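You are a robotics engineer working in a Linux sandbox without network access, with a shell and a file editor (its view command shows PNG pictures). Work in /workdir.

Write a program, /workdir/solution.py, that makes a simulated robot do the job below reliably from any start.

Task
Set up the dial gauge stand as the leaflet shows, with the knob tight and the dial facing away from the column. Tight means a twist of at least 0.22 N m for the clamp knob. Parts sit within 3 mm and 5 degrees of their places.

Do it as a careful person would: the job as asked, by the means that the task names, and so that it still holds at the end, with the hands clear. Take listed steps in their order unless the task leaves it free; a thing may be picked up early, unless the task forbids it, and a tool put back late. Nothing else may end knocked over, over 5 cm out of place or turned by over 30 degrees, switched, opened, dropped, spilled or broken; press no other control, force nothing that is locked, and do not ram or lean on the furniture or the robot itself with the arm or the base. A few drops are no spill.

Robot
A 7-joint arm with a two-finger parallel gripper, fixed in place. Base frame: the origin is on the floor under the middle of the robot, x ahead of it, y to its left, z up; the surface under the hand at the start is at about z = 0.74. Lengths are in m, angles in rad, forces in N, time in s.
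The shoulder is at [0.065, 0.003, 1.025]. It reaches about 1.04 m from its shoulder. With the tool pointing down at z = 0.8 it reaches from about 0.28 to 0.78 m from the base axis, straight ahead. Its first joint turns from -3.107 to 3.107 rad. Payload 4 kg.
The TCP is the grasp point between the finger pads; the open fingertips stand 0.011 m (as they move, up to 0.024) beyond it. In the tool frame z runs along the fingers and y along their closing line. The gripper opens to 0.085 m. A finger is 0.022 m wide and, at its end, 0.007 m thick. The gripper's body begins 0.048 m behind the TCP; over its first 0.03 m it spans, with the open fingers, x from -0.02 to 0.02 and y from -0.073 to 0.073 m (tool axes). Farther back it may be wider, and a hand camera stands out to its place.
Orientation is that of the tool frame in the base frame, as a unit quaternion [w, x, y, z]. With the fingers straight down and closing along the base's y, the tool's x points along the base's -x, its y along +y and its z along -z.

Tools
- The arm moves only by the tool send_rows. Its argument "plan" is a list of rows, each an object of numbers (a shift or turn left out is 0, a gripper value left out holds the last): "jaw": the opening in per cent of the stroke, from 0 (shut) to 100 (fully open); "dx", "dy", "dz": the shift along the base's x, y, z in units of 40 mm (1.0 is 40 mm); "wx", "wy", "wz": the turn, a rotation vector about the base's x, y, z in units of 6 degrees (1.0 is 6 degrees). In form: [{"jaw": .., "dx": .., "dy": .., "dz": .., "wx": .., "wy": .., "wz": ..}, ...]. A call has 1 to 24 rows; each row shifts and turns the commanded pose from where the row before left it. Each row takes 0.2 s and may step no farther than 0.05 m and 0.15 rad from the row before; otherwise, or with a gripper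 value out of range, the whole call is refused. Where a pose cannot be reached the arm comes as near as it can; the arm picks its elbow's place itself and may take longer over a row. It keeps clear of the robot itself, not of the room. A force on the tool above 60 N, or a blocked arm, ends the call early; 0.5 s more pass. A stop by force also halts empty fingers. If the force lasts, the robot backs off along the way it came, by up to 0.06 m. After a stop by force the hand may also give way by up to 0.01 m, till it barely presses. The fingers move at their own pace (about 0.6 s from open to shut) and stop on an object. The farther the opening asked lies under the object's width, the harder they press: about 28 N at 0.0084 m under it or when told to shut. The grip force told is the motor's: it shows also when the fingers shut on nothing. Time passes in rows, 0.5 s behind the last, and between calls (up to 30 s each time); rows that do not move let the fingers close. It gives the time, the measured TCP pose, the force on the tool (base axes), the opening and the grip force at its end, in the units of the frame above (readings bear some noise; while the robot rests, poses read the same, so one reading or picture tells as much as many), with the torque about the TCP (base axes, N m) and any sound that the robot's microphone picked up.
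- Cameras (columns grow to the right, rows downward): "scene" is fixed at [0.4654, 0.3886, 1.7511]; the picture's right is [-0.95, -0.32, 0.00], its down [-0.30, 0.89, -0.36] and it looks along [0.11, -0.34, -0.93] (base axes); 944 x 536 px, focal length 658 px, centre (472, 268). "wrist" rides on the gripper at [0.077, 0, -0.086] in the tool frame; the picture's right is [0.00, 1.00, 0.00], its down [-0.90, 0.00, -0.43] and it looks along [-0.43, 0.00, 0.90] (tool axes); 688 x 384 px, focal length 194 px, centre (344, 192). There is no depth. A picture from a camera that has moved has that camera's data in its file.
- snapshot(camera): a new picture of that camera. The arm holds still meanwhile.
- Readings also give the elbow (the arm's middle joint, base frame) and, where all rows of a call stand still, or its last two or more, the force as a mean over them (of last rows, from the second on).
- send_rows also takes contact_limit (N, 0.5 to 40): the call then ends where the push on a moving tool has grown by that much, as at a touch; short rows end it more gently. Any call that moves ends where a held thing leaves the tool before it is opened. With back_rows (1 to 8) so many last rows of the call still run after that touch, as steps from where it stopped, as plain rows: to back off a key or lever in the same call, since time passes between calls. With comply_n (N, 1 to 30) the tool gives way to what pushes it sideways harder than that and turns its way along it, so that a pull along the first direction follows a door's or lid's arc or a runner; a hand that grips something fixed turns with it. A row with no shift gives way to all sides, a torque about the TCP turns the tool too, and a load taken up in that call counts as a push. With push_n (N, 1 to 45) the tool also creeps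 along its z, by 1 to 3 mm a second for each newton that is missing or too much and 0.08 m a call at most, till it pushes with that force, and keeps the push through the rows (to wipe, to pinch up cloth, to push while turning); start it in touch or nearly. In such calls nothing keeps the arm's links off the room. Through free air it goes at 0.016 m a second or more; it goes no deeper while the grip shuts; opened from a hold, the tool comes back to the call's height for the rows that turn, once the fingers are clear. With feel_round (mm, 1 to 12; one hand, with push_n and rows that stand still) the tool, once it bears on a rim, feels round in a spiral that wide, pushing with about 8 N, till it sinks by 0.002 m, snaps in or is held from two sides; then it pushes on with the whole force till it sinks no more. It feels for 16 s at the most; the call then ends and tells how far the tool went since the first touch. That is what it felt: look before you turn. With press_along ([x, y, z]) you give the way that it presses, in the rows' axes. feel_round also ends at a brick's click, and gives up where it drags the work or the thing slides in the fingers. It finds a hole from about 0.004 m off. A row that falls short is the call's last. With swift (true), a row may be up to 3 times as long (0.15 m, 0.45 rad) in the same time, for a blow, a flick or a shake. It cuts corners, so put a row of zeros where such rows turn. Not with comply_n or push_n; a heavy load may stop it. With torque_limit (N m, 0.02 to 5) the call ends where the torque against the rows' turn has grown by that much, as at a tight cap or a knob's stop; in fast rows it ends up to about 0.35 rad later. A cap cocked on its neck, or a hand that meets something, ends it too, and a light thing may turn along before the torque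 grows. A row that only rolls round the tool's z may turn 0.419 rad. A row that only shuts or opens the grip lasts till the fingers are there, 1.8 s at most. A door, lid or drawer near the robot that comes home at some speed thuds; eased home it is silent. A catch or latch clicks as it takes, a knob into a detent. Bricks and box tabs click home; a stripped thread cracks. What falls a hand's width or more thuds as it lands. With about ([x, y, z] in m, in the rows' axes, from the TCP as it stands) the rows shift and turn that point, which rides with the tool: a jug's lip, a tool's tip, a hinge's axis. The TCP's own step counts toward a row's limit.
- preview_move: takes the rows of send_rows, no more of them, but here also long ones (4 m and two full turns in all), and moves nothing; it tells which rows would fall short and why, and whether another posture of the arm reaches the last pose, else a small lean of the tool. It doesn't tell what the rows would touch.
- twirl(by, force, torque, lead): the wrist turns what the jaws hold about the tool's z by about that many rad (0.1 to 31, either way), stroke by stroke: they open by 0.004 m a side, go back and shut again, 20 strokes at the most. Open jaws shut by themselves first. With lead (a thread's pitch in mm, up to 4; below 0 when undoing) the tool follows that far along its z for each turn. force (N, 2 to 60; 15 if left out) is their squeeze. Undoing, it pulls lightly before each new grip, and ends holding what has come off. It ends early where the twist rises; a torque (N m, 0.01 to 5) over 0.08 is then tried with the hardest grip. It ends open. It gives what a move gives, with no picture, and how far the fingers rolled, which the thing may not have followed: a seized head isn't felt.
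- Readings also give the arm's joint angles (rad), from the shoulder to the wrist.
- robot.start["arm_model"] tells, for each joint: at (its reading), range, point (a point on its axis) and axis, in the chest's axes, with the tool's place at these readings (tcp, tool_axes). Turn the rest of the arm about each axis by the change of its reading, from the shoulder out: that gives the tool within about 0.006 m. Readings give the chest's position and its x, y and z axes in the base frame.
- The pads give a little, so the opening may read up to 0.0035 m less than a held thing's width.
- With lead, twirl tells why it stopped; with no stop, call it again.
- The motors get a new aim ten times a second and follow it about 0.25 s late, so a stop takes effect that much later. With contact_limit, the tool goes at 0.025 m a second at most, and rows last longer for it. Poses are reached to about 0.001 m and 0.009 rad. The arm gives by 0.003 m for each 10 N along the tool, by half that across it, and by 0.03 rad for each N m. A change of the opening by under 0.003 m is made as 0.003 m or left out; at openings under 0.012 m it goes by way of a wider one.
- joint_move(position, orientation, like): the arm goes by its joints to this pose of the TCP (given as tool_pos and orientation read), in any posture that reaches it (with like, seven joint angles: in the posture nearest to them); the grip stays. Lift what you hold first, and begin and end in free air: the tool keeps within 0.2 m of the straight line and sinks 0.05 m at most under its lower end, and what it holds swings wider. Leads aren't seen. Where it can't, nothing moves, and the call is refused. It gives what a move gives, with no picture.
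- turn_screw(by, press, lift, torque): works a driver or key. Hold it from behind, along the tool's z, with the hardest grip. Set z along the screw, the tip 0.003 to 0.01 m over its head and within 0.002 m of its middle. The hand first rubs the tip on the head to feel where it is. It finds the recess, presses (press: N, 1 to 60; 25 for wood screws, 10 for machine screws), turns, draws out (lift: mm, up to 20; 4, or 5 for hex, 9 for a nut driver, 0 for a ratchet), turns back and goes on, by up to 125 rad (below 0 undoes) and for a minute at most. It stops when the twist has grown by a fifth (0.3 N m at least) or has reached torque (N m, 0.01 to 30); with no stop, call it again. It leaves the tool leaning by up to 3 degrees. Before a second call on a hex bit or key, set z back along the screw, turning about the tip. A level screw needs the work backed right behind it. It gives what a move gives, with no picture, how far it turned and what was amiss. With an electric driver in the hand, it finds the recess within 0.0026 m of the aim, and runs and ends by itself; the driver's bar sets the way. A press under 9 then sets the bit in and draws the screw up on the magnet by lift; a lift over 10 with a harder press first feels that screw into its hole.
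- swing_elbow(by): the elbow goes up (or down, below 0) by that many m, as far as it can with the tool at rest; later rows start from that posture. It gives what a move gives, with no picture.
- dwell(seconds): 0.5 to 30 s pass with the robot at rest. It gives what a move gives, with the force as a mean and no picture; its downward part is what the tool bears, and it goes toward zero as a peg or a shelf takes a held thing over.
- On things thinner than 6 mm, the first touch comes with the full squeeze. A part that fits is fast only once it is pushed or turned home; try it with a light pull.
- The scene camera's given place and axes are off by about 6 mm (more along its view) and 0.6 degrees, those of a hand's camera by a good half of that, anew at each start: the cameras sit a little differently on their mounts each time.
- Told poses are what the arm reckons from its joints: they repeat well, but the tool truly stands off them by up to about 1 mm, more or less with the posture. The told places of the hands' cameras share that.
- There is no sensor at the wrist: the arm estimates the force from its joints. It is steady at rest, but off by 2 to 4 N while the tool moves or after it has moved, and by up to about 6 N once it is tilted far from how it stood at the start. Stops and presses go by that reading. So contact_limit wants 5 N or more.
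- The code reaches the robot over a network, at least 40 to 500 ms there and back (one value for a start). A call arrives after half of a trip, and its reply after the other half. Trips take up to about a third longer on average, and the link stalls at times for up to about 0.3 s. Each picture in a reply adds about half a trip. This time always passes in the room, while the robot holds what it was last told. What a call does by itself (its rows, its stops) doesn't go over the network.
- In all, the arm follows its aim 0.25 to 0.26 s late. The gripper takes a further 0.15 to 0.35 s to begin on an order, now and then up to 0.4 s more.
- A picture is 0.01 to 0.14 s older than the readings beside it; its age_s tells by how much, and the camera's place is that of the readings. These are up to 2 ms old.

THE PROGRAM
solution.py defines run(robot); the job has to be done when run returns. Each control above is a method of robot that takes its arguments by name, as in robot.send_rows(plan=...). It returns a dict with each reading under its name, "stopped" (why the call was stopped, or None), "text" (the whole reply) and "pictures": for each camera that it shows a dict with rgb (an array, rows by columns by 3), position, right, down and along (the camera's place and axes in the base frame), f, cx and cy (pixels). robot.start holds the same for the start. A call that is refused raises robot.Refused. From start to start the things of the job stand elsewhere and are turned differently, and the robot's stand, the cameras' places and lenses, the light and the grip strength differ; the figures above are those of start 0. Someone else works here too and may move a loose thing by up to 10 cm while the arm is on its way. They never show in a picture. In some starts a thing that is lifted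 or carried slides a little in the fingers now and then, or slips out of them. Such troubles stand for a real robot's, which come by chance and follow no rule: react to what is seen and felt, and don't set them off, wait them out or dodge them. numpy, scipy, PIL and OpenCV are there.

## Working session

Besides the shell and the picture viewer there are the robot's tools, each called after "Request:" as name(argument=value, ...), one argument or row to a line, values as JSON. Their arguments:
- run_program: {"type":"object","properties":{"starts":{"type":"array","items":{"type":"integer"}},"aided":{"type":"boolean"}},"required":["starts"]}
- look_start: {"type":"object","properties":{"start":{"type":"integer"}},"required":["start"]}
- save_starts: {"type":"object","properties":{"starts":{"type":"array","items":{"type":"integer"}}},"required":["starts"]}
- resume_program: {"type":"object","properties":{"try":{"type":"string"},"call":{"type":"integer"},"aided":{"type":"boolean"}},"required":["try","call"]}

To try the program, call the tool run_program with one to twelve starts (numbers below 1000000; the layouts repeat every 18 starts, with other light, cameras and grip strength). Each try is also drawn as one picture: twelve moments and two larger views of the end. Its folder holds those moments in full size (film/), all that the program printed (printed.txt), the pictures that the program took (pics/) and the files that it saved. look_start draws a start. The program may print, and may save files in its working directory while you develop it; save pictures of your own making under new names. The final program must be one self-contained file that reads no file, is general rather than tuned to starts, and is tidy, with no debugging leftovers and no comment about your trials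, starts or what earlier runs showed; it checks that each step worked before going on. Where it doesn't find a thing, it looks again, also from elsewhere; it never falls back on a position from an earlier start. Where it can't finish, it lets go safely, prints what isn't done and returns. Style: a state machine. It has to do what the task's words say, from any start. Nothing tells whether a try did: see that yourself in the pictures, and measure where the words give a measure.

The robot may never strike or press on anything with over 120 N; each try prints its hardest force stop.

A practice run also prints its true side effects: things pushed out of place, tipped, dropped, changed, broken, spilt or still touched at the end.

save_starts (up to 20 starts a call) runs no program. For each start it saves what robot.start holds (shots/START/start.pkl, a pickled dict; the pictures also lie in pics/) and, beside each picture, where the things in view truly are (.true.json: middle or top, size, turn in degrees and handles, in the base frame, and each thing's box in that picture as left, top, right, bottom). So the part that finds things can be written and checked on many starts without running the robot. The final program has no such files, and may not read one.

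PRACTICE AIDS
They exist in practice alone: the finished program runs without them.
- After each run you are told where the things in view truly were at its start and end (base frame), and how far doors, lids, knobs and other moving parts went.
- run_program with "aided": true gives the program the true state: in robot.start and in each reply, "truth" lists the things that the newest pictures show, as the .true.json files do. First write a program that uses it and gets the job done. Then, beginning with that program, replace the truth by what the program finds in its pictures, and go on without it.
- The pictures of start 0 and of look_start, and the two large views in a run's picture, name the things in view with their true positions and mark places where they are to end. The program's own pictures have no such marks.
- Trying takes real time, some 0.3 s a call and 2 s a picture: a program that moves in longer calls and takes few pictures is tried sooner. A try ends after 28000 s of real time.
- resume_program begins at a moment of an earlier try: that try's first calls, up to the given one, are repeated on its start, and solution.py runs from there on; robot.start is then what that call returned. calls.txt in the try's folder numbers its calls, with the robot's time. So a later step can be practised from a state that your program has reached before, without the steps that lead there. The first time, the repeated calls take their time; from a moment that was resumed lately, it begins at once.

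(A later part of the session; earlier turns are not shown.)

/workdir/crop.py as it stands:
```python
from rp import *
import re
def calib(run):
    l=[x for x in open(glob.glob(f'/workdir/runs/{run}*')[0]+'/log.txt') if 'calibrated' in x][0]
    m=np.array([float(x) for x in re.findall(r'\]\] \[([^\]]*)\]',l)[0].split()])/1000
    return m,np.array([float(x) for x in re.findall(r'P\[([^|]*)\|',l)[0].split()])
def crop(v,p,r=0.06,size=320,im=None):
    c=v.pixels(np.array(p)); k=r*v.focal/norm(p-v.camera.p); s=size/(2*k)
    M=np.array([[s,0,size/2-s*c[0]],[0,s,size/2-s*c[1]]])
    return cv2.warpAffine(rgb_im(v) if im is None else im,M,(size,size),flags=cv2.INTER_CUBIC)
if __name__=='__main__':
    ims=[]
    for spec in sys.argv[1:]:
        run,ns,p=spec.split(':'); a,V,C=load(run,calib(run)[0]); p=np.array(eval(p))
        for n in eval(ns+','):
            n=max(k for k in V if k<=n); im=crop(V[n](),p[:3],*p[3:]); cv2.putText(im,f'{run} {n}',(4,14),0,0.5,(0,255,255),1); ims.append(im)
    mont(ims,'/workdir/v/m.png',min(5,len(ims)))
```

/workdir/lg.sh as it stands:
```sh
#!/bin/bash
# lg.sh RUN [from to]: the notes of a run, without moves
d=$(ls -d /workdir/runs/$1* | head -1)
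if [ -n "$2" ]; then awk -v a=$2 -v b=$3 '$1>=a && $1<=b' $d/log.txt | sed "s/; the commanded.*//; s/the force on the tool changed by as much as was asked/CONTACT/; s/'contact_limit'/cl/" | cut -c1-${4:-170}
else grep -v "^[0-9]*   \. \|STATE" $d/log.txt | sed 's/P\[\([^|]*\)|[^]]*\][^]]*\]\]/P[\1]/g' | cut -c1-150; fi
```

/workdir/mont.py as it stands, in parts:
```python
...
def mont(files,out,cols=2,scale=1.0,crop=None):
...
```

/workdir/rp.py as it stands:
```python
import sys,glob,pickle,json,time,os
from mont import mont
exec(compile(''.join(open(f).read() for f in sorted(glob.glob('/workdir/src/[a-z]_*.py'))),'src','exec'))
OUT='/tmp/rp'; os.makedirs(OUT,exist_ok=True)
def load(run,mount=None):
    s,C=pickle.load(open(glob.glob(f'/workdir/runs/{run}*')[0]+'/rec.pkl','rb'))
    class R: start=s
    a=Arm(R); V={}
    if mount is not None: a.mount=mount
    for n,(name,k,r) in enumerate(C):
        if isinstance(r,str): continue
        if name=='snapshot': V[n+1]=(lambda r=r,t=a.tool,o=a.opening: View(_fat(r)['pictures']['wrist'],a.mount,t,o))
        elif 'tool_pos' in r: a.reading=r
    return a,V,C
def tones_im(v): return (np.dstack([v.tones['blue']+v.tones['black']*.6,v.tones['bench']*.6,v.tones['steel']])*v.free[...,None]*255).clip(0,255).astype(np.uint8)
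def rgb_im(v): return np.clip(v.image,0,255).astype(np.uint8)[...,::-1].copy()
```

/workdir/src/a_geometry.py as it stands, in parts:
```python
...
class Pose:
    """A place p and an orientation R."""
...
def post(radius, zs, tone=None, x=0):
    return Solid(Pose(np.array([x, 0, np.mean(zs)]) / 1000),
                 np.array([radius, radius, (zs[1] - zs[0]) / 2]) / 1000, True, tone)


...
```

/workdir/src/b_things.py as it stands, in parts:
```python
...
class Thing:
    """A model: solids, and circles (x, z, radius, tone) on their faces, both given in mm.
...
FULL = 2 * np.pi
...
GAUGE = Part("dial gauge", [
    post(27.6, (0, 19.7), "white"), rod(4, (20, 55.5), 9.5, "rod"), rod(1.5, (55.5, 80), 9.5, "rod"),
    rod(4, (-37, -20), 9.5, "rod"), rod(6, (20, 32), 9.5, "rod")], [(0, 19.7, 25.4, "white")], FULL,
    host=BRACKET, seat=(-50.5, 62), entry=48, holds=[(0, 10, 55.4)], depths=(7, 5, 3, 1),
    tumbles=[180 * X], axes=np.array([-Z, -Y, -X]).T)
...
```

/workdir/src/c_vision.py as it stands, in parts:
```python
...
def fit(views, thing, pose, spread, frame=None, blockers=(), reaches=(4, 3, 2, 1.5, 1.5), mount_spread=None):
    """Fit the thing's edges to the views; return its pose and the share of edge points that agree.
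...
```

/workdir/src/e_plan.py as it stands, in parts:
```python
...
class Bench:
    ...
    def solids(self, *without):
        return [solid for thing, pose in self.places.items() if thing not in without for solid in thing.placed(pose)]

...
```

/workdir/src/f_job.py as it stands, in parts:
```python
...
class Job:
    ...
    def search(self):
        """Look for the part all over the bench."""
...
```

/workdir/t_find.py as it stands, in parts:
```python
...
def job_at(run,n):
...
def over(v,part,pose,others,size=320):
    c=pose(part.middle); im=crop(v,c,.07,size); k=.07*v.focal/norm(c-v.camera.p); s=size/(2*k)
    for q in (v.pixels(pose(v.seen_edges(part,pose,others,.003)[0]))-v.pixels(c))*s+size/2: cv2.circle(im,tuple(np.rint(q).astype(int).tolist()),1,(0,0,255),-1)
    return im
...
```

Request:
run_program(
  starts=[36,37,38,39,40,41,42,43,44,45,46,47],
  aided=true,
)

```text
start 36: the program ran to its end; ended at 778 s after 284 calls; force stops 0; side effects: none; picture: runs/021_start36/film.png
truly, at the start (base frame, m): grooved anvil middle [0.456, 0.227, 0.747], turned -89.0 degrees; setting cylinder middle [0.659, 0.384, 0.75], turned 163.0 degrees; height sleeve middle [0.599, -0.047, 0.766], turned -42.0 degrees; gauge bracket middle [0.666, 0.253, 0.751], turned 171.0 degrees; flanged bush middle [0.663, -0.118, 0.796], turned -59.0 degrees; dial gauge middle [0.793, -0.063, 0.75], turned 180.0 degrees; clamp knob middle [0.503, -0.031, 0.751], turned 143.0 degrees; gauge rest middle [0.679, -0.144, 0.767], turned -59.0 degrees
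truly, at the end (base frame, m): grooved anvil middle [0.653, 0.09, 0.787], turned -119.0 degrees; setting cylinder middle [0.653, 0.09, 0.804], turned 126.0 degrees; gauge bracket middle [0.694, 0.09, 0.843], turned -90.0 degrees; dial gauge middle [0.653, 0.09, 0.873], turned -90.0 degrees; clamp knob middle [0.713, 0.09, 0.865], turned 108.0 degrees; granite stand base middle [0.685, 0.09, 0.8], turned -90.0 degrees; gauge rest middle [0.679, -0.144, 0.767], turned -59.0 degrees; gauge stand leaflet middle [0.962, 0.106, 0.873], turned -91.0 degrees
The stand is set up.

start 37: the program ran to its end; ended at 824 s after 295 calls; force stops 0; side effects: none; picture: runs/021_start37/film.png
truly, at the start (base frame, m): grooved anvil middle [0.588, -0.075, 0.747], turned -8.0 degrees; setting cylinder middle [0.533, 0.081, 0.75], turned -95.0 degrees; height sleeve middle [0.628, 0.214, 0.766], turned 84.0 degrees; gauge bracket middle [0.691, 0.269, 0.751], turned 12.0 degrees; flanged bush middle [0.741, -0.157, 0.796], turned -86.0 degrees; dial gauge middle [0.622, -0.164, 0.75], turned -72.0 degrees; clamp knob middle [0.67, -0.098, 0.751], turned -89.0 degrees
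truly, at the end (base frame, m): grooved anvil middle [0.653, 0.04, 0.787], turned 10.0 degrees; setting cylinder middle [0.654, 0.04, 0.804], turned -110.0 degrees; height sleeve middle [0.713, 0.041, 0.806], turned 69.0 degrees; gauge bracket middle [0.694, 0.04, 0.843], turned -90.0 degrees; dial gauge middle [0.653, 0.04, 0.873], turned -90.0 degrees; clamp knob middle [0.713, 0.04, 0.865], turned 1.0 degrees; granite stand base middle [0.685, 0.04, 0.8], turned -90.0 degrees; gauge rest middle [0.743, -0.187, 0.767], turned -86.0 degrees; gauge stand leaflet middle [0.919, 0.154, 0.873], turned -79.0 degrees
The stand is set up.

start 38: the program ran to its end; ended at 866 s after 278 calls; force stops 0; side effects: none; picture: runs/021_start38/film.png
truly, at the start (base frame, m): grooved anvil middle [0.678, 0.183, 0.747], turned -27.0 degrees; setting cylinder middle [0.79, 0.156, 0.75], turned 85.0 degrees; height sleeve middle [0.55, -0.008, 0.766], turned -138.0 degrees; gauge bracket middle [0.532, 0.168, 0.751], turned -125.0 degrees; flanged bush middle [0.708, -0.13, 0.796], turned -89.0 degrees; dial gauge middle [0.772, -0.295, 0.75], turned 35.0 degrees; clamp knob middle [0.523, -0.161, 0.751], turned 146.0 degrees
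truly, at the end (base frame, m): grooved anvil middle [0.653, -0.01, 0.787], turned -42.0 degrees; setting cylinder middle [0.653, -0.01, 0.804], turned 70.0 degrees; height sleeve middle [0.713, -0.009, 0.806], turned -138.0 degrees; gauge bracket middle [0.684, 0.089, 0.758], turned 167.0 degrees; flanged bush middle [0.708, -0.13, 0.796], turned -89.0 degrees; dial gauge middle [0.772, -0.295, 0.75], turned 35.0 degrees; clamp knob middle [0.523, -0.161, 0.751], turned 146.0 degrees; granite stand base middle [0.685, -0.01, 0.8], turned -90.0 degrees; gauge rest middle [0.708, -0.16, 0.767], turned -89.0 degrees
Not done: gauge bracket, clamp knob, flanged bush, dial gauge. Last trouble: the arm was stopped on its way.

start 39: the program ran to its end; ended at 824 s after 299 calls; force stops 0; side effects: none; picture: runs/021_start39/film.png
truly, at the start (base frame, m): grooved anvil middle [0.54, 0.304, 0.747], turned -58.0 degrees; setting cylinder middle [0.675, 0.283, 0.75], turned -139.0 degrees; height sleeve middle [0.635, 0.022, 0.766], turned 23.0 degrees; gauge bracket middle [0.655, 0.427, 0.751], turned 143.0 degrees; flanged bush middle [0.72, -0.079, 0.796], turned -88.0 degrees; dial gauge middle [0.508, -0.099, 0.75], turned -100.0 degrees; clamp knob middle [0.793, -0.021, 0.751], turned -125.0 degrees
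truly, at the end (base frame, m): grooved anvil middle [0.654, 0.14, 0.787], turned -88.0 degrees; setting cylinder middle [0.656, 0.14, 0.804], turned -173.0 degrees; gauge bracket middle [0.695, 0.14, 0.843], turned -89.0 degrees; flanged bush middle [0.654, 0.139, 0.848], turned -87.0 degrees; dial gauge middle [0.654, 0.14, 0.873], turned -90.0 degrees; clamp knob middle [0.713, 0.14, 0.865], turned 59.0 degrees; granite stand base middle [0.685, 0.14, 0.8], turned -90.0 degrees; gauge rest middle [0.721, -0.11, 0.767], turned -89.0 degrees; gauge stand leaflet middle [0.941, 0.182, 0.873], turned -88.0 degrees
The stand is set up.

start 40: the program ran to its end; ended at 749 s after 249 calls; force stops 0; side effects: none; picture: runs/021_start40/film.png
truly, at the start (base frame, m): grooved anvil middle [0.608, 0.263, 0.747], turned -126.0 degrees; setting cylinder middle [0.57, 0.2, 0.75], turned -65.0 degrees; height sleeve middle [0.556, -0.098, 0.766], turned -24.0 degrees; gauge bracket middle [0.744, 0.257, 0.751], turned -41.0 degrees; flanged bush middle [0.755, -0.109, 0.796], turned -79.0 degrees; dial gauge middle [0.581, 0.03, 0.75], turned -15.0 degrees; clamp knob middle [0.8, 0.093, 0.751], turned -147.0 degrees; granite stand base middle [0.685, 0.04, 0.8], turned -90.0 degrees
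truly, at the end (base frame, m): grooved anvil middle [0.653, 0.04, 0.787], turned -156.0 degrees; gauge bracket middle [0.694, 0.04, 0.843], turned -90.0 degrees; flanged bush middle [0.653, 0.04, 0.848], turned -67.0 degrees; dial gauge middle [0.653, 0.04, 0.873], turned 90.0 degrees; clamp knob middle [0.713, 0.04, 0.865], turned 154.0 degrees; granite stand base middle [0.685, 0.04, 0.8], turned -90.0 degrees; gauge rest middle [0.761, -0.138, 0.767], turned -79.0 degrees; gauge stand leaflet middle [0.946, 0.029, 0.873], turned -90.0 degrees
The stand is set up.

start 41: the program ran to its end; ended at 1244 s after 412 calls; force stops 0; side effects: none; picture: runs/021_start41/film.png
truly, at the start (base frame, m): grooved anvil middle [0.701, 0.345, 0.747], turned 94.0 degrees; setting cylinder middle [0.709, 0.285, 0.75], turned 118.0 degrees; height sleeve middle [0.514, 0.098, 0.766], turned -48.0 degrees; gauge bracket middle [0.616, 0.324, 0.751], turned -22.0 degrees; flanged bush middle [0.741, -0.133, 0.796], turned -64.0 degrees; dial gauge middle [0.635, -0.209, 0.75], turned -61.0 degrees; clamp knob middle [0.551, -0.07, 0.751], turned 118.0 degrees; granite stand base middle [0.685, 0.09, 0.8], turned -90.0 degrees
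truly, at the end (base frame, m): grooved anvil middle [0.653, 0.09, 0.787], turned 60.0 degrees; setting cylinder middle [0.653, 0.09, 0.804], turned 89.0 degrees; height sleeve middle [0.713, 0.09, 0.806], turned -61.0 degrees; gauge bracket middle [0.694, 0.09, 0.843], turned -90.0 degrees; flanged bush middle [0.654, 0.09, 0.848], turned -41.0 degrees; dial gauge middle [0.852, -0.006, 0.776], turned -143.0 degrees; clamp knob middle [0.713, 0.09, 0.865], turned 21.0 degrees; granite stand base middle [0.685, 0.09, 0.8], turned -90.0 degrees; gauge rest middle [0.754, -0.16, 0.767], turned -64.0 degrees
Not done: dial gauge. Last trouble: the arm was stopped on its way.

start 42: the program ran to its end; ended at 1092 s after 303 calls; force stops 0; side effects: none; picture: runs/021_start42/film.png
truly, at the start (base frame, m): grooved anvil middle [0.537, 0.144, 0.747], turned 96.0 degrees; setting cylinder middle [0.744, 0.304, 0.75], turned -155.0 degrees; height sleeve middle [0.508, 0.063, 0.766], turned 90.0 degrees; gauge bracket middle [0.723, 0.502, 0.751], turned -39.0 degrees; flanged bush middle [0.695, -0.109, 0.796], turned -117.0 degrees; dial gauge middle [0.782, 0.006, 0.75], turned -38.0 degrees; clamp knob middle [0.557, 0.253, 0.751], turned -47.0 degrees; gauge rest middle [0.682, -0.136, 0.767], turned -117.0 degrees
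truly, at the end (base frame, m): grooved anvil middle [0.653, 0.14, 0.787], turned 81.0 degrees; setting cylinder middle [0.654, 0.14, 0.804], turned 175.0 degrees; height sleeve middle [0.713, 0.14, 0.806], turned 75.0 degrees; gauge bracket middle [0.694, 0.14, 0.843], turned -90.0 degrees; flanged bush middle [0.695, -0.109, 0.796], turned -117.0 degrees; dial gauge middle [0.782, 0.006, 0.75], turned -38.0 degrees; clamp knob middle [0.705, 0.156, 0.865], turned -78.0 degrees; gauge rest middle [0.682, -0.136, 0.767], turned -117.0 degrees; granite stand base middle [0.685, 0.14, 0.8], turned -90.0 degrees
Not done: setting cylinder, clamp knob, flanged bush, dial gauge. Last trouble: the arm was stopped on its way.

start 43: the program ran to its end; ended at 955 s after 307 calls; force stops 0; side effects: none; picture: runs/021_start43/film.png
truly, at the start (base frame, m): grooved anvil middle [0.635, 0.307, 0.747], turned 44.0 degrees; setting cylinder middle [0.515, 0.44, 0.75], turned 16.0 degrees; height sleeve middle [0.711, 0.306, 0.766], turned 33.0 degrees; gauge bracket middle [0.759, 0.502, 0.751], turned 136.0 degrees; flanged bush middle [0.762, -0.038, 0.796], turned -85.0 degrees; dial gauge middle [0.611, -0.054, 0.75], turned -119.0 degrees; clamp knob middle [0.716, -0.156, 0.751], turned -165.0 degrees; granite stand base middle [0.685, 0.14, 0.8], turned -90.0 degrees; gauge rest middle [0.765, -0.068, 0.767], turned -85.0 degrees
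truly, at the end (base frame, m): grooved anvil middle [0.653, 0.14, 0.787], turned 14.0 degrees; setting cylinder middle [0.655, 0.102, 0.793], turned 3.0 degrees; height sleeve middle [0.713, 0.14, 0.806], turned -13.0 degrees; gauge bracket middle [0.659, 0.241, 0.758], turned -175.0 degrees; flanged bush middle [0.762, -0.038, 0.796], turned -85.0 degrees; dial gauge middle [0.611, -0.054, 0.75], turned -119.0 degrees; clamp knob middle [0.716, -0.156, 0.751], turned -165.0 degrees; granite stand base middle [0.685, 0.14, 0.8], turned -90.0 degrees; gauge rest middle [0.765, -0.068, 0.767], turned -85.0 degrees
Not done: gauge bracket, clamp knob, flanged bush, dial gauge. Last trouble: the arm was stopped on its way.

start 44: the program ran to its end; ended at 873 s after 299 calls; force stops 0; side effects: none; picture: runs/021_start44/film.png
truly, at the start (base frame, m): grooved anvil middle [0.692, 0.215, 0.747], turned 15.0 degrees; setting cylinder middle [0.818, 0.067, 0.75], turned -164.0 degrees; height sleeve middle [0.545, 0.126, 0.766], turned 113.0 degrees; gauge bracket middle [0.444, 0.267, 0.751], turned -73.0 degrees; flanged bush middle [0.626, -0.156, 0.796], turned -105.0 degrees; dial gauge middle [0.746, -0.146, 0.75], turned 10.0 degrees; clamp knob middle [0.554, -0.074, 0.751], turned 91.0 degrees; gauge rest middle [0.618, -0.185, 0.767], turned -105.0 degrees; granite stand base middle [0.685, 0.04, 0.8], turned -90.0 degrees
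truly, at the end (base frame, m): grooved anvil middle [0.653, 0.04, 0.787], turned 0.0 degrees; gauge bracket middle [0.694, 0.04, 0.843], turned -90.0 degrees; dial gauge middle [0.653, 0.041, 0.873], turned -90.0 degrees; clamp knob middle [0.713, 0.04, 0.865], turned 96.0 degrees; granite stand base middle [0.685, 0.04, 0.8], turned -90.0 degrees; gauge rest middle [0.618, -0.185, 0.767], turned -105.0 degrees; gauge stand leaflet middle [0.961, 0.054, 0.873], turned -89.0 degrees
The stand is set up.

start 45: the program ran to its end; ended at 970 s after 337 calls; force stops 0; side effects: none; picture: runs/021_start45/film.png
truly, at the start (base frame, m): grooved anvil middle [0.652, 0.226, 0.747], turned 113.0 degrees; setting cylinder middle [0.609, 0.299, 0.75], turned -87.0 degrees; height sleeve middle [0.529, 0.298, 0.766], turned -89.0 degrees; gauge bracket middle [0.496, 0.129, 0.751], turned 97.0 degrees; flanged bush middle [0.789, -0.142, 0.796], turned -120.0 degrees; dial gauge middle [0.562, -0.234, 0.75], turned -42.0 degrees; clamp knob middle [0.467, 0.0, 0.751], turned -143.0 degrees; granite stand base middle [0.685, 0.04, 0.8], turned -90.0 degrees
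truly, at the end (base frame, m): grooved anvil middle [0.653, 0.04, 0.787], turned 99.0 degrees; gauge bracket middle [0.694, 0.04, 0.843], turned -91.0 degrees; flanged bush middle [0.654, 0.041, 0.848], turned -102.0 degrees; dial gauge middle [0.654, 0.041, 0.873], turned -90.0 degrees; clamp knob middle [0.713, 0.04, 0.865], turned 74.0 degrees; granite stand base middle [0.685, 0.04, 0.8], turned -90.0 degrees; gauge rest middle [0.775, -0.168, 0.767], turned -120.0 degrees; gauge stand leaflet middle [0.95, -0.089, 0.873], turned -89.0 degrees
The stand is set up.

start 46: the program ran to its end; ended at 1132 s after 351 calls; force stops 0; side effects: none; picture: runs/021_start46/film.png
truly, at the start (base frame, m): grooved anvil middle [0.524, -0.059, 0.747], turned -137.0 degrees; setting cylinder middle [0.806, 0.226, 0.75], turned 53.0 degrees; height sleeve middle [0.531, 0.068, 0.766], turned 44.0 degrees; gauge bracket middle [0.644, 0.272, 0.751], turned -41.0 degrees; flanged bush middle [0.749, -0.204, 0.796], turned -83.0 degrees; dial gauge middle [0.556, -0.202, 0.75], turned 124.0 degrees; clamp knob middle [0.657, -0.265, 0.751], turned -86.0 degrees; gauge rest middle [0.753, -0.234, 0.767], turned -83.0 degrees; granite stand base middle [0.685, -0.01, 0.8], turned -90.0 degrees
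truly, at the end (base frame, m): grooved anvil middle [0.652, -0.012, 0.787], turned -138.0 degrees; setting cylinder middle [0.54, 0.16, 0.75], turned 162.0 degrees; gauge bracket middle [0.692, -0.011, 0.843], turned -88.0 degrees; flanged bush middle [0.749, -0.204, 0.796], turned -83.0 degrees; dial gauge middle [0.556, -0.202, 0.75], turned 124.0 degrees; clamp knob middle [0.715, -0.045, 0.791], turned -63.0 degrees; granite stand base middle [0.683, -0.011, 0.8], turned -89.0 degrees; gauge rest middle [0.753, -0.234, 0.767], turned -83.0 degrees
Not done: setting cylinder, clamp knob, flanged bush, dial gauge. Last trouble: the arm was stopped on its way.

start 47: the program ran to its end; ended at 841 s after 302 calls; force stops 0; side effects: none; picture: runs/021_start47/film.png
truly, at the start (base frame, m): grooved anvil middle [0.505, -0.031, 0.747], turned 54.0 degrees; setting cylinder middle [0.492, 0.227, 0.75], turned -21.0 degrees; height sleeve middle [0.564, 0.206, 0.766], turned 45.0 degrees; gauge bracket middle [0.833, 0.285, 0.751], turned 151.0 degrees; flanged bush middle [0.607, -0.183, 0.796], turned -89.0 degrees; dial gauge middle [0.742, -0.101, 0.75], turned 117.0 degrees; clamp knob middle [0.413, -0.074, 0.751], turned 0.0 degrees; gauge rest middle [0.607, -0.213, 0.767], turned -89.0 degrees; granite stand base middle [0.685, 0.04, 0.8], turned -90.0 degrees
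truly, at the end (base frame, m): grooved anvil middle [0.653, 0.04, 0.787], turned 65.0 degrees; height sleeve middle [0.713, 0.04, 0.806], turned 30.0 degrees; gauge bracket middle [0.694, 0.04, 0.843], turned -90.0 degrees; dial gauge middle [0.653, 0.039, 0.873], turned -90.0 degrees; clamp knob middle [0.713, 0.04, 0.865], turned 20.0 degrees; granite stand base middle [0.685, 0.04, 0.8], turned -90.0 degrees; gauge rest middle [0.607, -0.213, 0.767], turned -89.0 degrees; gauge stand leaflet middle [0.929, -0.075, 0.873], turned -91.0 degrees
The stand is set up.
```

```bash
cd /workdir; for d in runs/021*; do echo "== $d"; grep -h "SETBACK\|DROPPED\|push\|park" $d/log.txt | sed 's/P\[\([^|]*\)|[^]]*\][^]]*\]\]/P[\1]/g' | cut -c1-140 | awk '{k=$2$3$4$5$6$7; if (k!=p) print; p=k}' | head -12; done
```

```text
== runs/021_start36
59 DROPPED cylinder 0.1421 P[0.6714 0.3426 0.8183] [[[0.67 0.342 0.75] 157 0 [0.74 0.76]]]
59 SETBACK the arm was stopped on its way
140 DROPPED knob 0.6549 P[0.6663 0.0381 0.8681] [[[0.666 0.039 0.791] 153 0 [0.78 0.802]]]
140 SETBACK the arm was stopped on its way
203 DROPPED gauge 0.1058 P[0.7897 -0.1150 0.8271] [[[0.788 -0.085 0.75] -177 90 [0.74 0.76]]]
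203 SETBACK the arm was stopped on its way
225 SETBACK it does not go home
== runs/021_start37
121 DROPPED knob 0.3848 P[0.6925 -0.0467 0.8442] [[[0.694 -0.116 0.751] 90 180 [0.74 0.762]]]
121 SETBACK the arm was stopped on its way
128 plan park 25.15 P[0.6905 -0.1153 0.7686] P[0.4773 -0.2815 0.7686]
143 plan park 21.88 P[0.4888 -0.2749 0.7698] P[0.4556 -0.2800 0.7664]
161 plan park 1.728 P[0.4908 -0.2800 0.7702] P[0.4661 -0.2800 0.7651]
214 DROPPED bush 0.4732 P[0.7111 -0.0568 0.8601] [[[0.713 -0.05 0.755] -101 25 [0.738 0.773]]]
214 SETBACK the arm was stopped on its way
238   . send_rows 6x[0 0 0] {'push_n': 12, 'feel_round': 3, 'press_along': [0, 0, -1]} [0.6487 0.0318 0.8915] F [0.1 0 1.4] w 0.0212 39.5 t 
258 DROPPED gauge 0.9574 P[0.6443 0.0587 1.0890] [[[0.524 -0.047 0.75] 37 90 [0.74 0.76]]]
258 SETBACK the arm was stopped on its way
== runs/021_start38
99 DROPPED bracket 0.896 P[0.7024 0.0115 0.8810] [[[0.684 0.089 0.758] 167 90 [0.74 0.776]]]
99 SETBACK the arm was stopped on its way
112 push P[0.6844 0.0809 0.8021] [ 0. 48.  0.]
125 push P[0.6847 0.0807 0.8021] [ 0. 48.  0.]
138 push P[0.6846 0.0806 0.8021] [ 0. 48.  0.]
151 push P[0.6845 0.0806 0.8021] [ 0. 48.  0.]
164 push P[0.6845 0.0808 0.8021] [ 0. 48.  0.]
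177 push P[0.6844 0.0806 0.8021] [ 0. 48.  0.]
190 push P[0.6847 0.0806 0.8021] [ 0. 48.  0.]
203 push P[0.6875 0.0809 0.8021] [ 0. 28.  0.]
216 push P[0.6844 0.0807 0.8021] [ 0. 48.  0.]
229 push P[0.6845 0.0809 0.8021] [ 0. 48.  0.]
== runs/021_start39
59 DROPPED cylinder 0.1648 P[0.6756 0.2585 0.8178] [[[0.684 0.258 0.75] -143 0 [0.74 0.76]]]
59 SETBACK the arm was stopped on its way
125 plan park 0.6962 P[0.7916 -0.0211 0.7760] P[0.5000 -0.2573 0.7760]
198 DROPPED gauge 0.6908 P[0.7102 0.1015 0.9289] [[[0.797 -0.085 0.75] 137 90 [0.74 0.76]]]
198 SETBACK the arm was stopped on its way
239 plan park 9.46 P[0.8089 -0.0688 0.7666] P[0.5588 -0.0443 0.7666]
== runs/021_start40
110 plan park 0.7473 P[0.7956 0.0937 0.7688] P[0.5200 0.1962 0.7688]
169 plan park 4.145 P[0.5813 0.0502 0.7660] P[0.5178 0.2039 0.7660]
199 DROPPED gauge 0.7977 P[0.6780 0.1183 0.9769] [[[0.716 0.188 0.75] 102 90 [0.74 0.76]]]
199 SETBACK the arm was stopped on its way
211 plan park 2.325 P[0.7363 0.1927 0.7626] P[0.5200 0.2000 0.7626]
== runs/021_start41
51 DROPPED anvil 0.8741 P[0.6786 0.1152 0.8696] [[[0.681 0.093 0.787] 75 0 [0.78 0.794]]]
51 SETBACK the arm was stopped on its way
111 DROPPED sleeve 0.7629 P[0.6804 0.0971 0.8716] [[[0.709 0.125 0.796] -43 90 [0.776 0.816]]]
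111 SETBACK the arm was stopped on its way
118 plan park 2.764 P[0.7146 0.1397 0.8141] P[0.4550 0.3014 0.7811]
213 DROPPED bush 0.3172 P[0.7264 -0.0569 0.8497] [[[0.728 -0.057 0.754] -40 0 [0.74 0.768]]]
213 SETBACK the arm was stopped on its way
253 DROPPED gauge 0.5345 P[0.7754 0.0344 0.9061] [[[0.852 -0.006 0.776] -143 108 [0.73 0.821]]]
253 SETBACK the arm was stopped on its way
== runs/021_start42
119 DROPPED knob 0.9131 P[0.7035 0.1524 0.8894] [[[0.705 0.156 0.865] -78 2 [0.854 0.877]]]
119 SETBACK the arm was stopped on its way
== runs/021_start43
78 DROPPED sleeve 0.6546 P[0.7188 0.1971 0.8640] [[[0.718 0.197 0.806] 17 0 [0.78 0.832]]]
78 SETBACK the arm was stopped on its way
106 plan park 1.68 P[0.7446 0.4864 0.7691] P[0.4492 0.3386 0.7691]
136 DROPPED bracket 0.8517 P[0.6884 0.1829 0.8770] [[[0.659 0.241 0.758] -175 90 [0.74 0.776]]]
136 SETBACK the arm was stopped on its way
149 push P[0.6623 0.2323 0.8023] [-7.25 27.05  0.  ]
162 push P[0.6624 0.2320 0.8023] [-7.25 27.05  0.  ]
175 push P[0.6626 0.2321 0.8023] [-7.25 27.05  0.  ]
188 push P[0.6626 0.2319 0.8023] [-7.25 27.05  0.  ]
201 push P[0.6627 0.2320 0.8023] [-7.25 27.05  0.  ]
214 push P[0.6629 0.2320 0.8023] [-7.25 27.05  0.  ]
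227 push P[0.6626 0.2318 0.8023] [-7.25 27.05  0.  ]
== runs/021_start44
59 DROPPED cylinder 0.7012 P[0.7123 0.0473 0.8897] [[[0.752 0.211 0.75] -142 0 [0.74 0.76]]]
59 SETBACK the arm was stopped on its way
181 DROPPED knob 0.2493 P[0.6067 -0.0537 0.8328] [[[0.608 -0.044 0.758] 160 90 [0.736 0.779]]]
181 SETBACK the arm was stopped on its way
197 plan park 1.777 P[0.6034 -0.0588 0.7709] P[0.5130 0.1879 0.7658]
249 SETBACK the arm was stopped on its way
== runs/021_start45
99 DROPPED bracket 0.1094 P[0.5041 0.1028 0.8750] [[[0.526 0.109 0.751] 102 0 [0.74 0.762]]]
99 SETBACK the arm was stopped on its way
139 DROPPED knob 0.4236 P[0.5954 0.0152 0.8613] [[[0.594 0.016 0.751] -167 0 [0.74 0.762]]]
139 SETBACK the arm was stopped on its way
197 DROPPED bush 0.7878 P[0.6908 0.0085 0.8927] [[[0.675 -0.05 0.754] -23 180 [0.74 0.768]]]
197 SETBACK the arm was stopped on its way
204 plan park 24.73 P[0.6754 -0.0491 0.7836] P[0.5200 0.2200 0.7836]
220 plan park 5.523 P[0.5119 0.2341 0.7769] P[0.5021 0.1891 0.7658]
281 DROPPED gauge 0.3526 P[0.6601 -0.0538 0.8698] [[[0.726 -0.145 0.75] -180 90 [0.74 0.76]]]
281 SETBACK the arm was stopped on its way
== runs/021_start46
72 DROPPED cylinder 0.8006 P[0.6819 0.0359 0.8275] [[[0.681 0.036 0.79] 54 0 [0.78 0.8]]]
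72 SETBACK the arm was stopped on its way
134 DROPPED bracket 0.4735 P[0.7021 0.1473 0.8488] [[[0.687 0.137 0.751] -70 0 [0.74 0.762]]]
134 SETBACK the arm was stopped on its way
174 DROPPED knob 0.732 P[0.7103 -0.0811 0.8746] [[[0.715 -0.044 0.791] -64 0 [0.78 0.802]]]
174 SETBACK the arm was stopped on its way
186 plan park 20.51 P[0.6409 -0.0008 0.8174] P[0.5246 0.1689 0.7634]
196 SETBACK there is no clear way with it
198 SETBACK the arm was stopped on its way
211 plan park 15.03 P[0.5519 0.0265 0.7672] P[0.5400 0.1600 0.7672]
226 push P[0.5473 0.1329 0.7679] [-7.25 27.05  0.  ]
240 push P[0.5489 0.1587 0.7679] [-24.    41.57   0.  ]
== runs/021_start47
97 plan park 1.817 P[0.8157 0.2524 0.7690] P[0.5525 0.2188 0.7690]
150 DROPPED knob 0.984 P[0.7099 0.0373 0.8948] [[[0.697 -0.004 0.791] 74 180 [0.78 0.802]]]
150 SETBACK the arm was stopped on its way
157 plan park 25.76 P[0.6951 -0.0126 0.8089] P[0.5293 0.2025 0.7693]
173 plan park 21.88 P[0.5134 0.2115 0.7691] P[0.5086 0.1802 0.7704]
190 plan park 1.732 P[0.5254 0.2093 0.7710] P[0.5130 0.1879 0.7660]
263 DROPPED gauge 0.299 P[0.7545 -0.0461 0.8681] [[[0.788 -0.192 0.75] 50 90 [0.74 0.76]]]
263 SETBACK the arm was stopped on its way
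```

```bash
cd /workdir && ./lg.sh 021*38 108 124; ./lg.sh 021*40 | sed -n '/DROPPED gauge/,$p'; ./lg.sh 021*46 | sed -n '/DROPPED knob/,$p' | head -40; python crop.py "021*40:204,206,211,214,240,249:0.716,0.188,0.75,0.08" "021*41:258,260,262,264:0.852,-0.006,0.776,0.09" "021*46:179,181,183,186:0.653,-0.01,0.80,0.07" "021*42:124,126,128:0.705,0.156,0.865,0.06"
```

```text
108   . joint_move   [0.6827 0.0885 0.8782] F [0.7 -0.6 1] w 0.0853 0.1 t 238.7 
109   . send_rows 1x[  0.   0. -20.] {cl: 10} [0.6828 0.0888 0.858] F [0.2 -0.3 0.9] w 0.0853 0 t 240.2 
111   . joint_move   [0.6828 0.0891 0.8583] F [1 -0.7 -0.6] w 0.0853 0.1 t 250.5 
112 on seat gauge bracket 0.15 [-0.06 -0.29 -2.59] [-0.01  0.3  -2.07]
112 sight gauge bracket 0.8336 P[0.7028 0.1007 0.7578|x [1.   0.05 0.  ] z [ 0.05 -1.    0.  ]] [0.3454 0 0 0.8336 0.1704 0 0.15]
112 STATE CHOOSE gauge bracket
112 STATE APPROACH gauge bracket
112 STATE PUSH gauge bracket
112 push P[0.6844 0.0809 0.8021|x [ 0.    0.62 -0.78] z [-0.   -0.78 -0.62]] [ 0. 48.  0.]
113   . send_rows 1x[0 0 0]  [0.6828 0.089 0.8582] F [1.1 -0.7 -0.5] w 0 32 t 257.6 
114   . joint_move   [0.6843 0.0811 0.8726] F [2 -1.6 -1.2] w 0 32.3 t 266.3 
115   . send_rows 3x[  0.   0. -70.] {cl: 10} [0.6842 0.0808 0.8023] F [2.5 -1.5 1.5] w 0 31.6 t 269.8 
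116   . send_rows 17x[ 0. 48.  0.] {cl: 10} [0.6842 0.129 0.8021] F [2.2 -2.8 -1.7] w 0 32.1 t 273.9 
117   . send_rows 7x[  0. -48.   0.]  [0.6843 0.0804 0.8027] F [2.3 -1.6 -0.4] w 0 32.3 t 275.9 
118   . send_rows 3x[ 0.  0. 50.]  [0.6843 0.0803 0.8524] F [0.8 -2.6 0.2] w 0 31.8 t 277.4 
119   . joint_move   [0.4691 -0.0001 0.97] F [1.9 -0.4 1.2] w 0 32.5 t 281.9 
120 STATE INSPECT gauge bracket
121   . send_rows 1x[0 0 0]  [0.4694 -0 0.97] F [1.9 -0.4 1.1] w 0.0848 0.1 t 283.9 
122   . joint_move   [0.6845 0.1373 0.8585] F [1 -0.5 0.5] w 0.0848 0 t 289.2 
124   . joint_move   [0.6847 0.1372 0.8583] F [1.3 0.8 0.3] w 0.0848 0.1 t 299.5 
199 DROPPED gauge 0.7977 P[0.6780 0.1183 0.9769] [[[0.716 0.188 0.75] 102 90 [0.74 0.76]]]
199 SETBACK the arm was stopped on its way
206 on seat dial gauge 0.07368 [-0.6  -3.45 24.14] [  0.     0.   -20.18]
206 sight dial gauge 0.7015 P[0.7362 0.1935 0.7589] [0.6634 0 0.7015 0 0.07368]
211 on seat dial gauge 0 [0. 0. 0.] [0. 0. 0.]
211 sight dial gauge 0.6713 P[0.7363 0.1927 0.7392] [0.6713 0 0.6447 0 0]
211 plan park 2.325 P[0.7363 0.1927 0.7626] P[0.5200 0.2000 0.7626]
215 hover 0.484 1.539 [-0.04 -0.43  0.  ] 0.7993
219 grasped 0.5243 0.056 [-0.06 -0.25 -0.3 ] [-0.01  0.11  0.76]
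226 plan fit 1.881 P[0.5284 0.2048 0.7660] P[0.6349 0.0401 0.9029]
231 hover 0.5624 2.228 [-0.95 -0.24  0.  ] -1.25
235 grasped 0.5731 0.056 [ 0.34 -0.29  0.73] [ 0.03 -0.05 -0.59]
240 held 0.8378 0.8216 1.591 [-0.37 -0.39 -0.03] [-0.79  0.11  0.  ]
240 stand 0.5928 [0.36 0.08 0.  ] 0.02692
240 align [-0.14 -0.03 64.  ] [-0.   -0.   -0.01]
244 seating -1.303 [-1.2  1.3  8.8] [0.12 0.26 0.73]
244 seated -1.303 [-1.2  1.3  8.8]
247 on seat dial gauge 0.4791 [-0.    0.07  1.52] [0.  0.  0.4]
249 on seat dial gauge 0.6681 [-0.   -0.13  2.45] [ 0.    0.   -0.73]
249 cpu 69.15
174 DROPPED knob 0.732 P[0.7103 -0.0811 0.8746] [[[0.715 -0.044 0.791] -64 0 [0.78 0.802]]]
174 SETBACK the arm was stopped on its way
181 on seat clamp knob 0.08187 [0.   0.   0.31] [0. 0. 0.]
181 sight clamp knob 0.434 P[0.6845 -0.0233 0.8005] [0 0.2581 0 0 0.315 0 0 0.3314 0 0 0.434 0 0.08187]
186 on seat clamp knob 0.1524 [0.   0.   3.83] [0. 0. 0.]
186 sight clamp knob 0.6525 P[0.7162 -0.0440 0.7787] [0 0.6525 0 0 0.5347 0 0 0.3994 0 0 0.3574 0 0.1524]
186 plan park 20.51 P[0.6409 -0.0008 0.8174] P[0.5246 0.1689 0.7634]
191 hover 0.6207 0.7716 [-0.77 -0.06  0.  ] 0
195 grasped 0.9 0.0249 [-0.29  0.33  1.45] [-0.12 -0.1   0.03]
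196 SETBACK there is no clear way with it
198 SETBACK the arm was stopped on its way
205 on seat setting cylinder 0.641 [ -6.13 -12.71   0.  ] [0. 0. 0.]
205 sight setting cylinder 0.983 P[0.5521 0.0264 0.7391] [0.983 0.2883 0.2866 0.6812 0.6465 0.5902 0.641]
211 on seat setting cylinder 0.4848 [ -7.48 -10.24   0.  ] [0. 0. 0.]
211 sight setting cylinder 0.9756 P[0.5519 0.0265 0.7391] [0.9756 0.3037 0.5957 0.3224 0.4848]
211 plan park 15.03 P[0.5519 0.0265 0.7672] P[0.5400 0.1600 0.7672]
215 hover 0.7392 0.07991 [-0.05 -0.06  0.  ] 0
219 grasped 0.5914 0.0249 [-0.09  0.78  0.05] [ 0.    0.   -0.17]
226 push P[0.5473 0.1329 0.7679] [-7.25 27.05  0.  ]
240 on seat setting cylinder 0 [0. 0. 0.] [0. 0. 0.]
240 sight setting cylinder 0.9988 P[0.5347 0.1834 0.7391] [0.9988 0 0.6188 0 0]
240 push P[0.5489 0.1587 0.7679] [-24.    41.57   0.  ]
253 on seat setting cylinder 0 [0. 0. 0.] [0. 0. 0.]
253 sight setting cylinder 0.9947 P[0.5134 0.2209 0.7391] [0.9947 0.5882 0]
253 push P[0.4991 0.2456 0.7679] [ 14.   -24.25   0.  ]
266 on seat setting cylinder 0 [0. 0. 0.] [0. 0. 0.]
266 sight setting cylinder 0.9934 P[0.5265 0.2003 0.7391] [0.9934 0 0.6361 0 0]
266 push P[0.5193 0.2274 0.7679] [ 22.78 -85.     0.  ]
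280 on seat setting cylinder 0.6667 [2.51 6.67 0.  ] [0. 0. 0.]
280 sight setting cylinder 0.9801 P[0.5508 0.1192 0.7391] [0.9801 0 0.6198 0.1718 0.6667]
280 push P[0.5581 0.0921 0.7679] [-7.25 27.05  0.  ]
293 on seat setting cylinder 0 [0. 0. 0.] [0. 0. 0.]
293 sight setting cylinder 0.9941 P[0.5458 0.1425 0.7391] [0.9941 0.3168 0.564 0.1619 0]
293 push P[0.5531 0.1154 0.7679] [-7.25 27.05  0.  ]
306 on seat setting cylinder 0 [0. 0. 0.] [0. 0. 0.]
306 sight setting cylinder 0.9955 P[0.5397 0.1655 0.7391] [0.9955 0.04156 0.5894 0 0]
306 push P[0.5539 0.1408 0.7679] [-14.    24.25   0.  ]
319 on seat setting cylinder 0 [0. 0. 0.] [0. 0. 0.]
319 sight setting cylinder 0.9658 P[0.5291 0.1861 0.7391] [0.9658 0 0.5966 0 0]
319 push P[0.5218 0.2133 0.7679] [ 22.78 -85.     0.  ]
```

View /workdir/v/m.png

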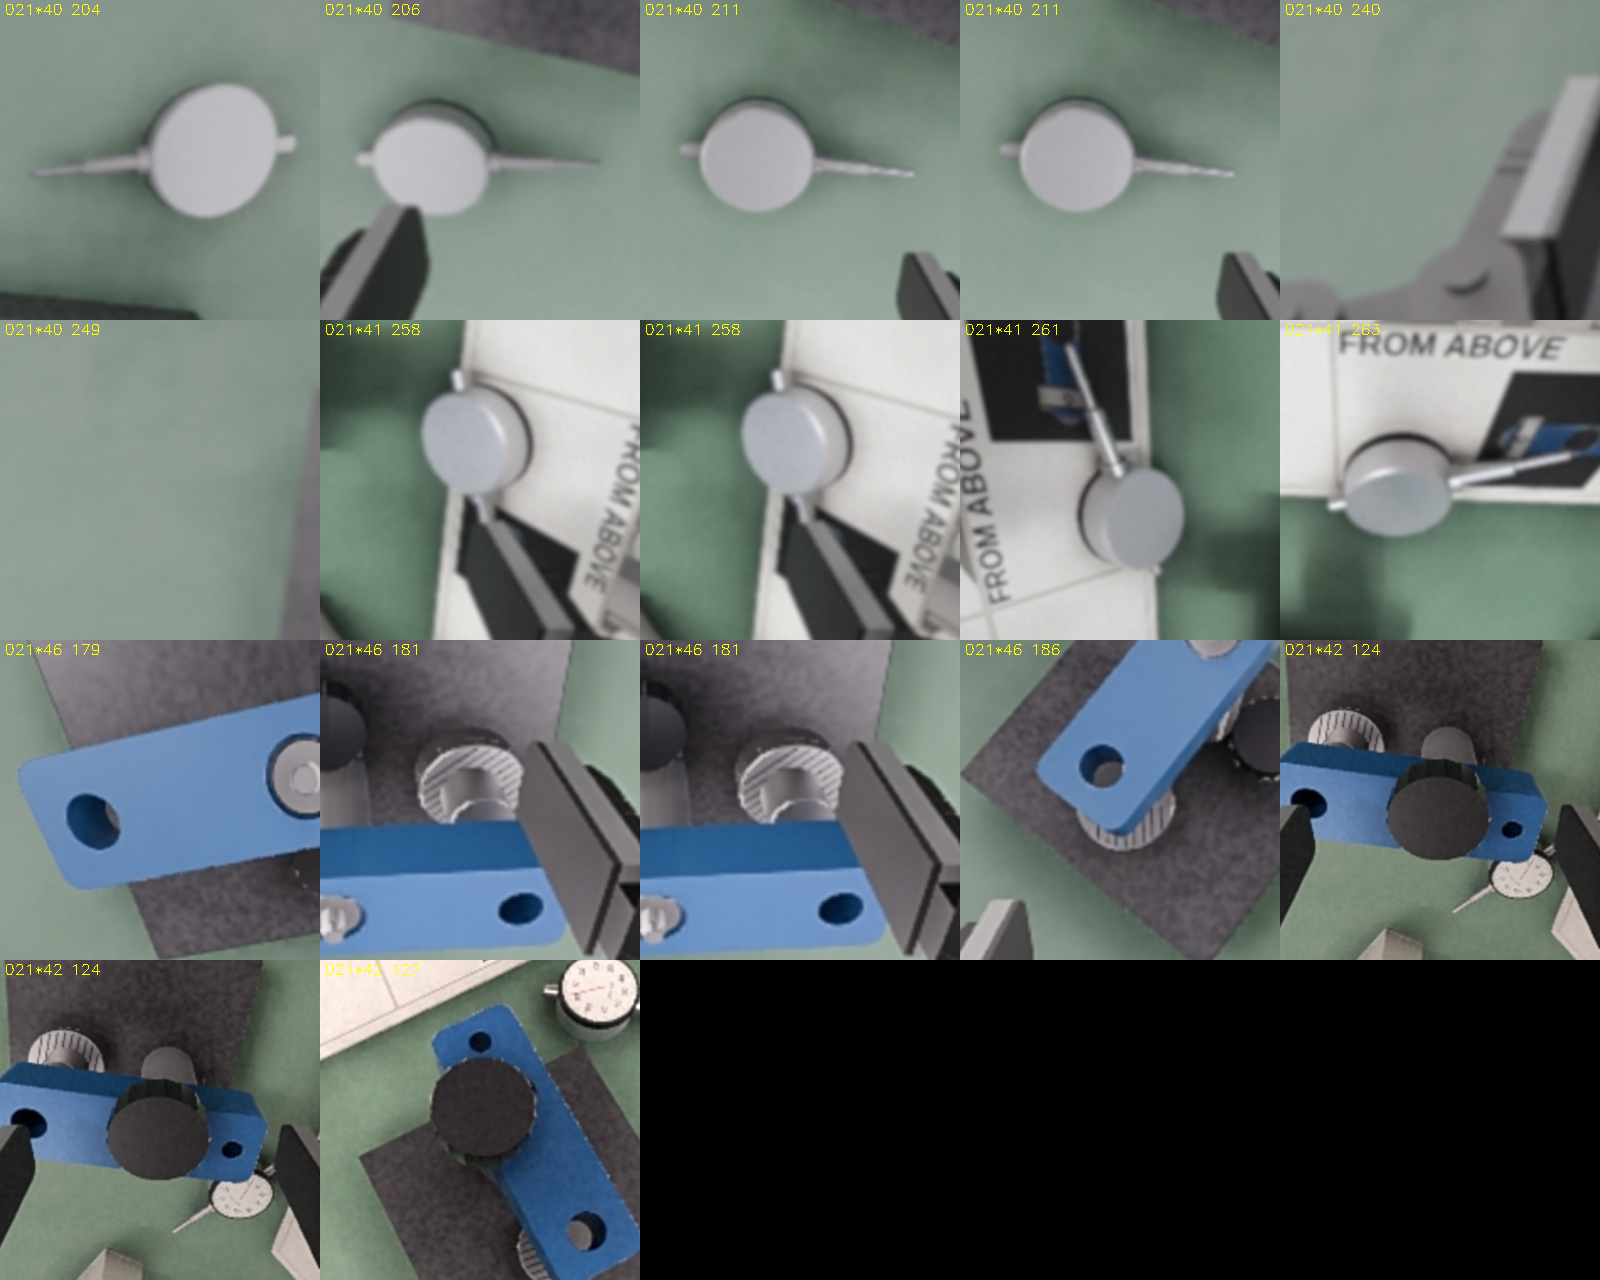

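```bash
cd /workdir && cat > /tmp/g1.py <<'EOF'
import sys; sys.path.insert(0,'/workdir')
from t_find import *
j,V=job_at('021*40',200); views=[V[n]() for n in sorted(V) if 200<n<=215]
print([n for n in sorted(V) if 200<n<=215])
p0=Pose([0.7363,0.1927,0.7398],np.eye(3))
l=[x for x in open(glob.glob('runs/021*40')[0]+'/log.txt') if x.startswith('206 sight')][0]; print(l)
q=re.search(r'P\[([^|]*)\|x \[([^\]]*)\] z \[([^\]]*)\]',l); x,z=[np.array(q[k].split(),float) for k in (2,3)]
pose=Pose(np.array(q[1].split(),float),Rotation.from_matrix(np.array([x,np.cross(z,x),z]).T).as_matrix())
ims=[]
for r in (25.6,26,26.4,26.8):
  for h in (14,15,16):
    G=Thing('g',[post(r,(0,h),'steel'),post(27.6,(h,19.7),'black')]+GAUGE.solids[1:],[(0,19.7,25.4,'white')],FULL)
    p,s=fit(views,G,pose,[.002,.002,0,0,0,.05]); print(r,h,'%.3f'%s,end=' | ')
  print()
print(fit(views,GAUGE,pose,[.002,.002,0,0,0,.05])[1])
G=Thing('g',[post(26.2,(0,15),'steel'),post(27.6,(15,19.7),'black')]+GAUGE.solids[1:],[(0,19.7,25.4,'white')],FULL)
p,s=fit(views,G,pose,[.002,.002,0,0,0,.05])
ims=[over(v,G,p,[],480) for v in (views[0],views[1],views[-1])]
for run,n in (('021*36',284),('021*40',249),('021*44',299)):
    a,V,C=load(run,calib(run)[0]); v=V[max(V)](); ims.append(crop(v,calib(run)[1]+[-.032,0,.125],.07,480))
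mont(ims,'v/m.png',3)
EOF
python /tmp/g1.py
```

```text
[204, 206, 209, 211, 215]
206 sight dial gauge 0.7015 P[0.7362 0.1935 0.7589|x [-0.98 -0.22  0.  ] z [-0.  0. -1.]] [0.6634 0 0.7015 0 0.07368]

25.6 14 0.441 | 25.6 15 0.463 | 25.6 16 0.470 | 
26 14 0.499 | 26 15 0.489 | 26 16 0.491 | 
26.4 14 0.548 | 26.4 15 0.563 | 26.4 16 0.558 | 
26.8 14 0.578 | 26.8 15 0.577 | 26.8 16 0.529 | 
0.47162297
```

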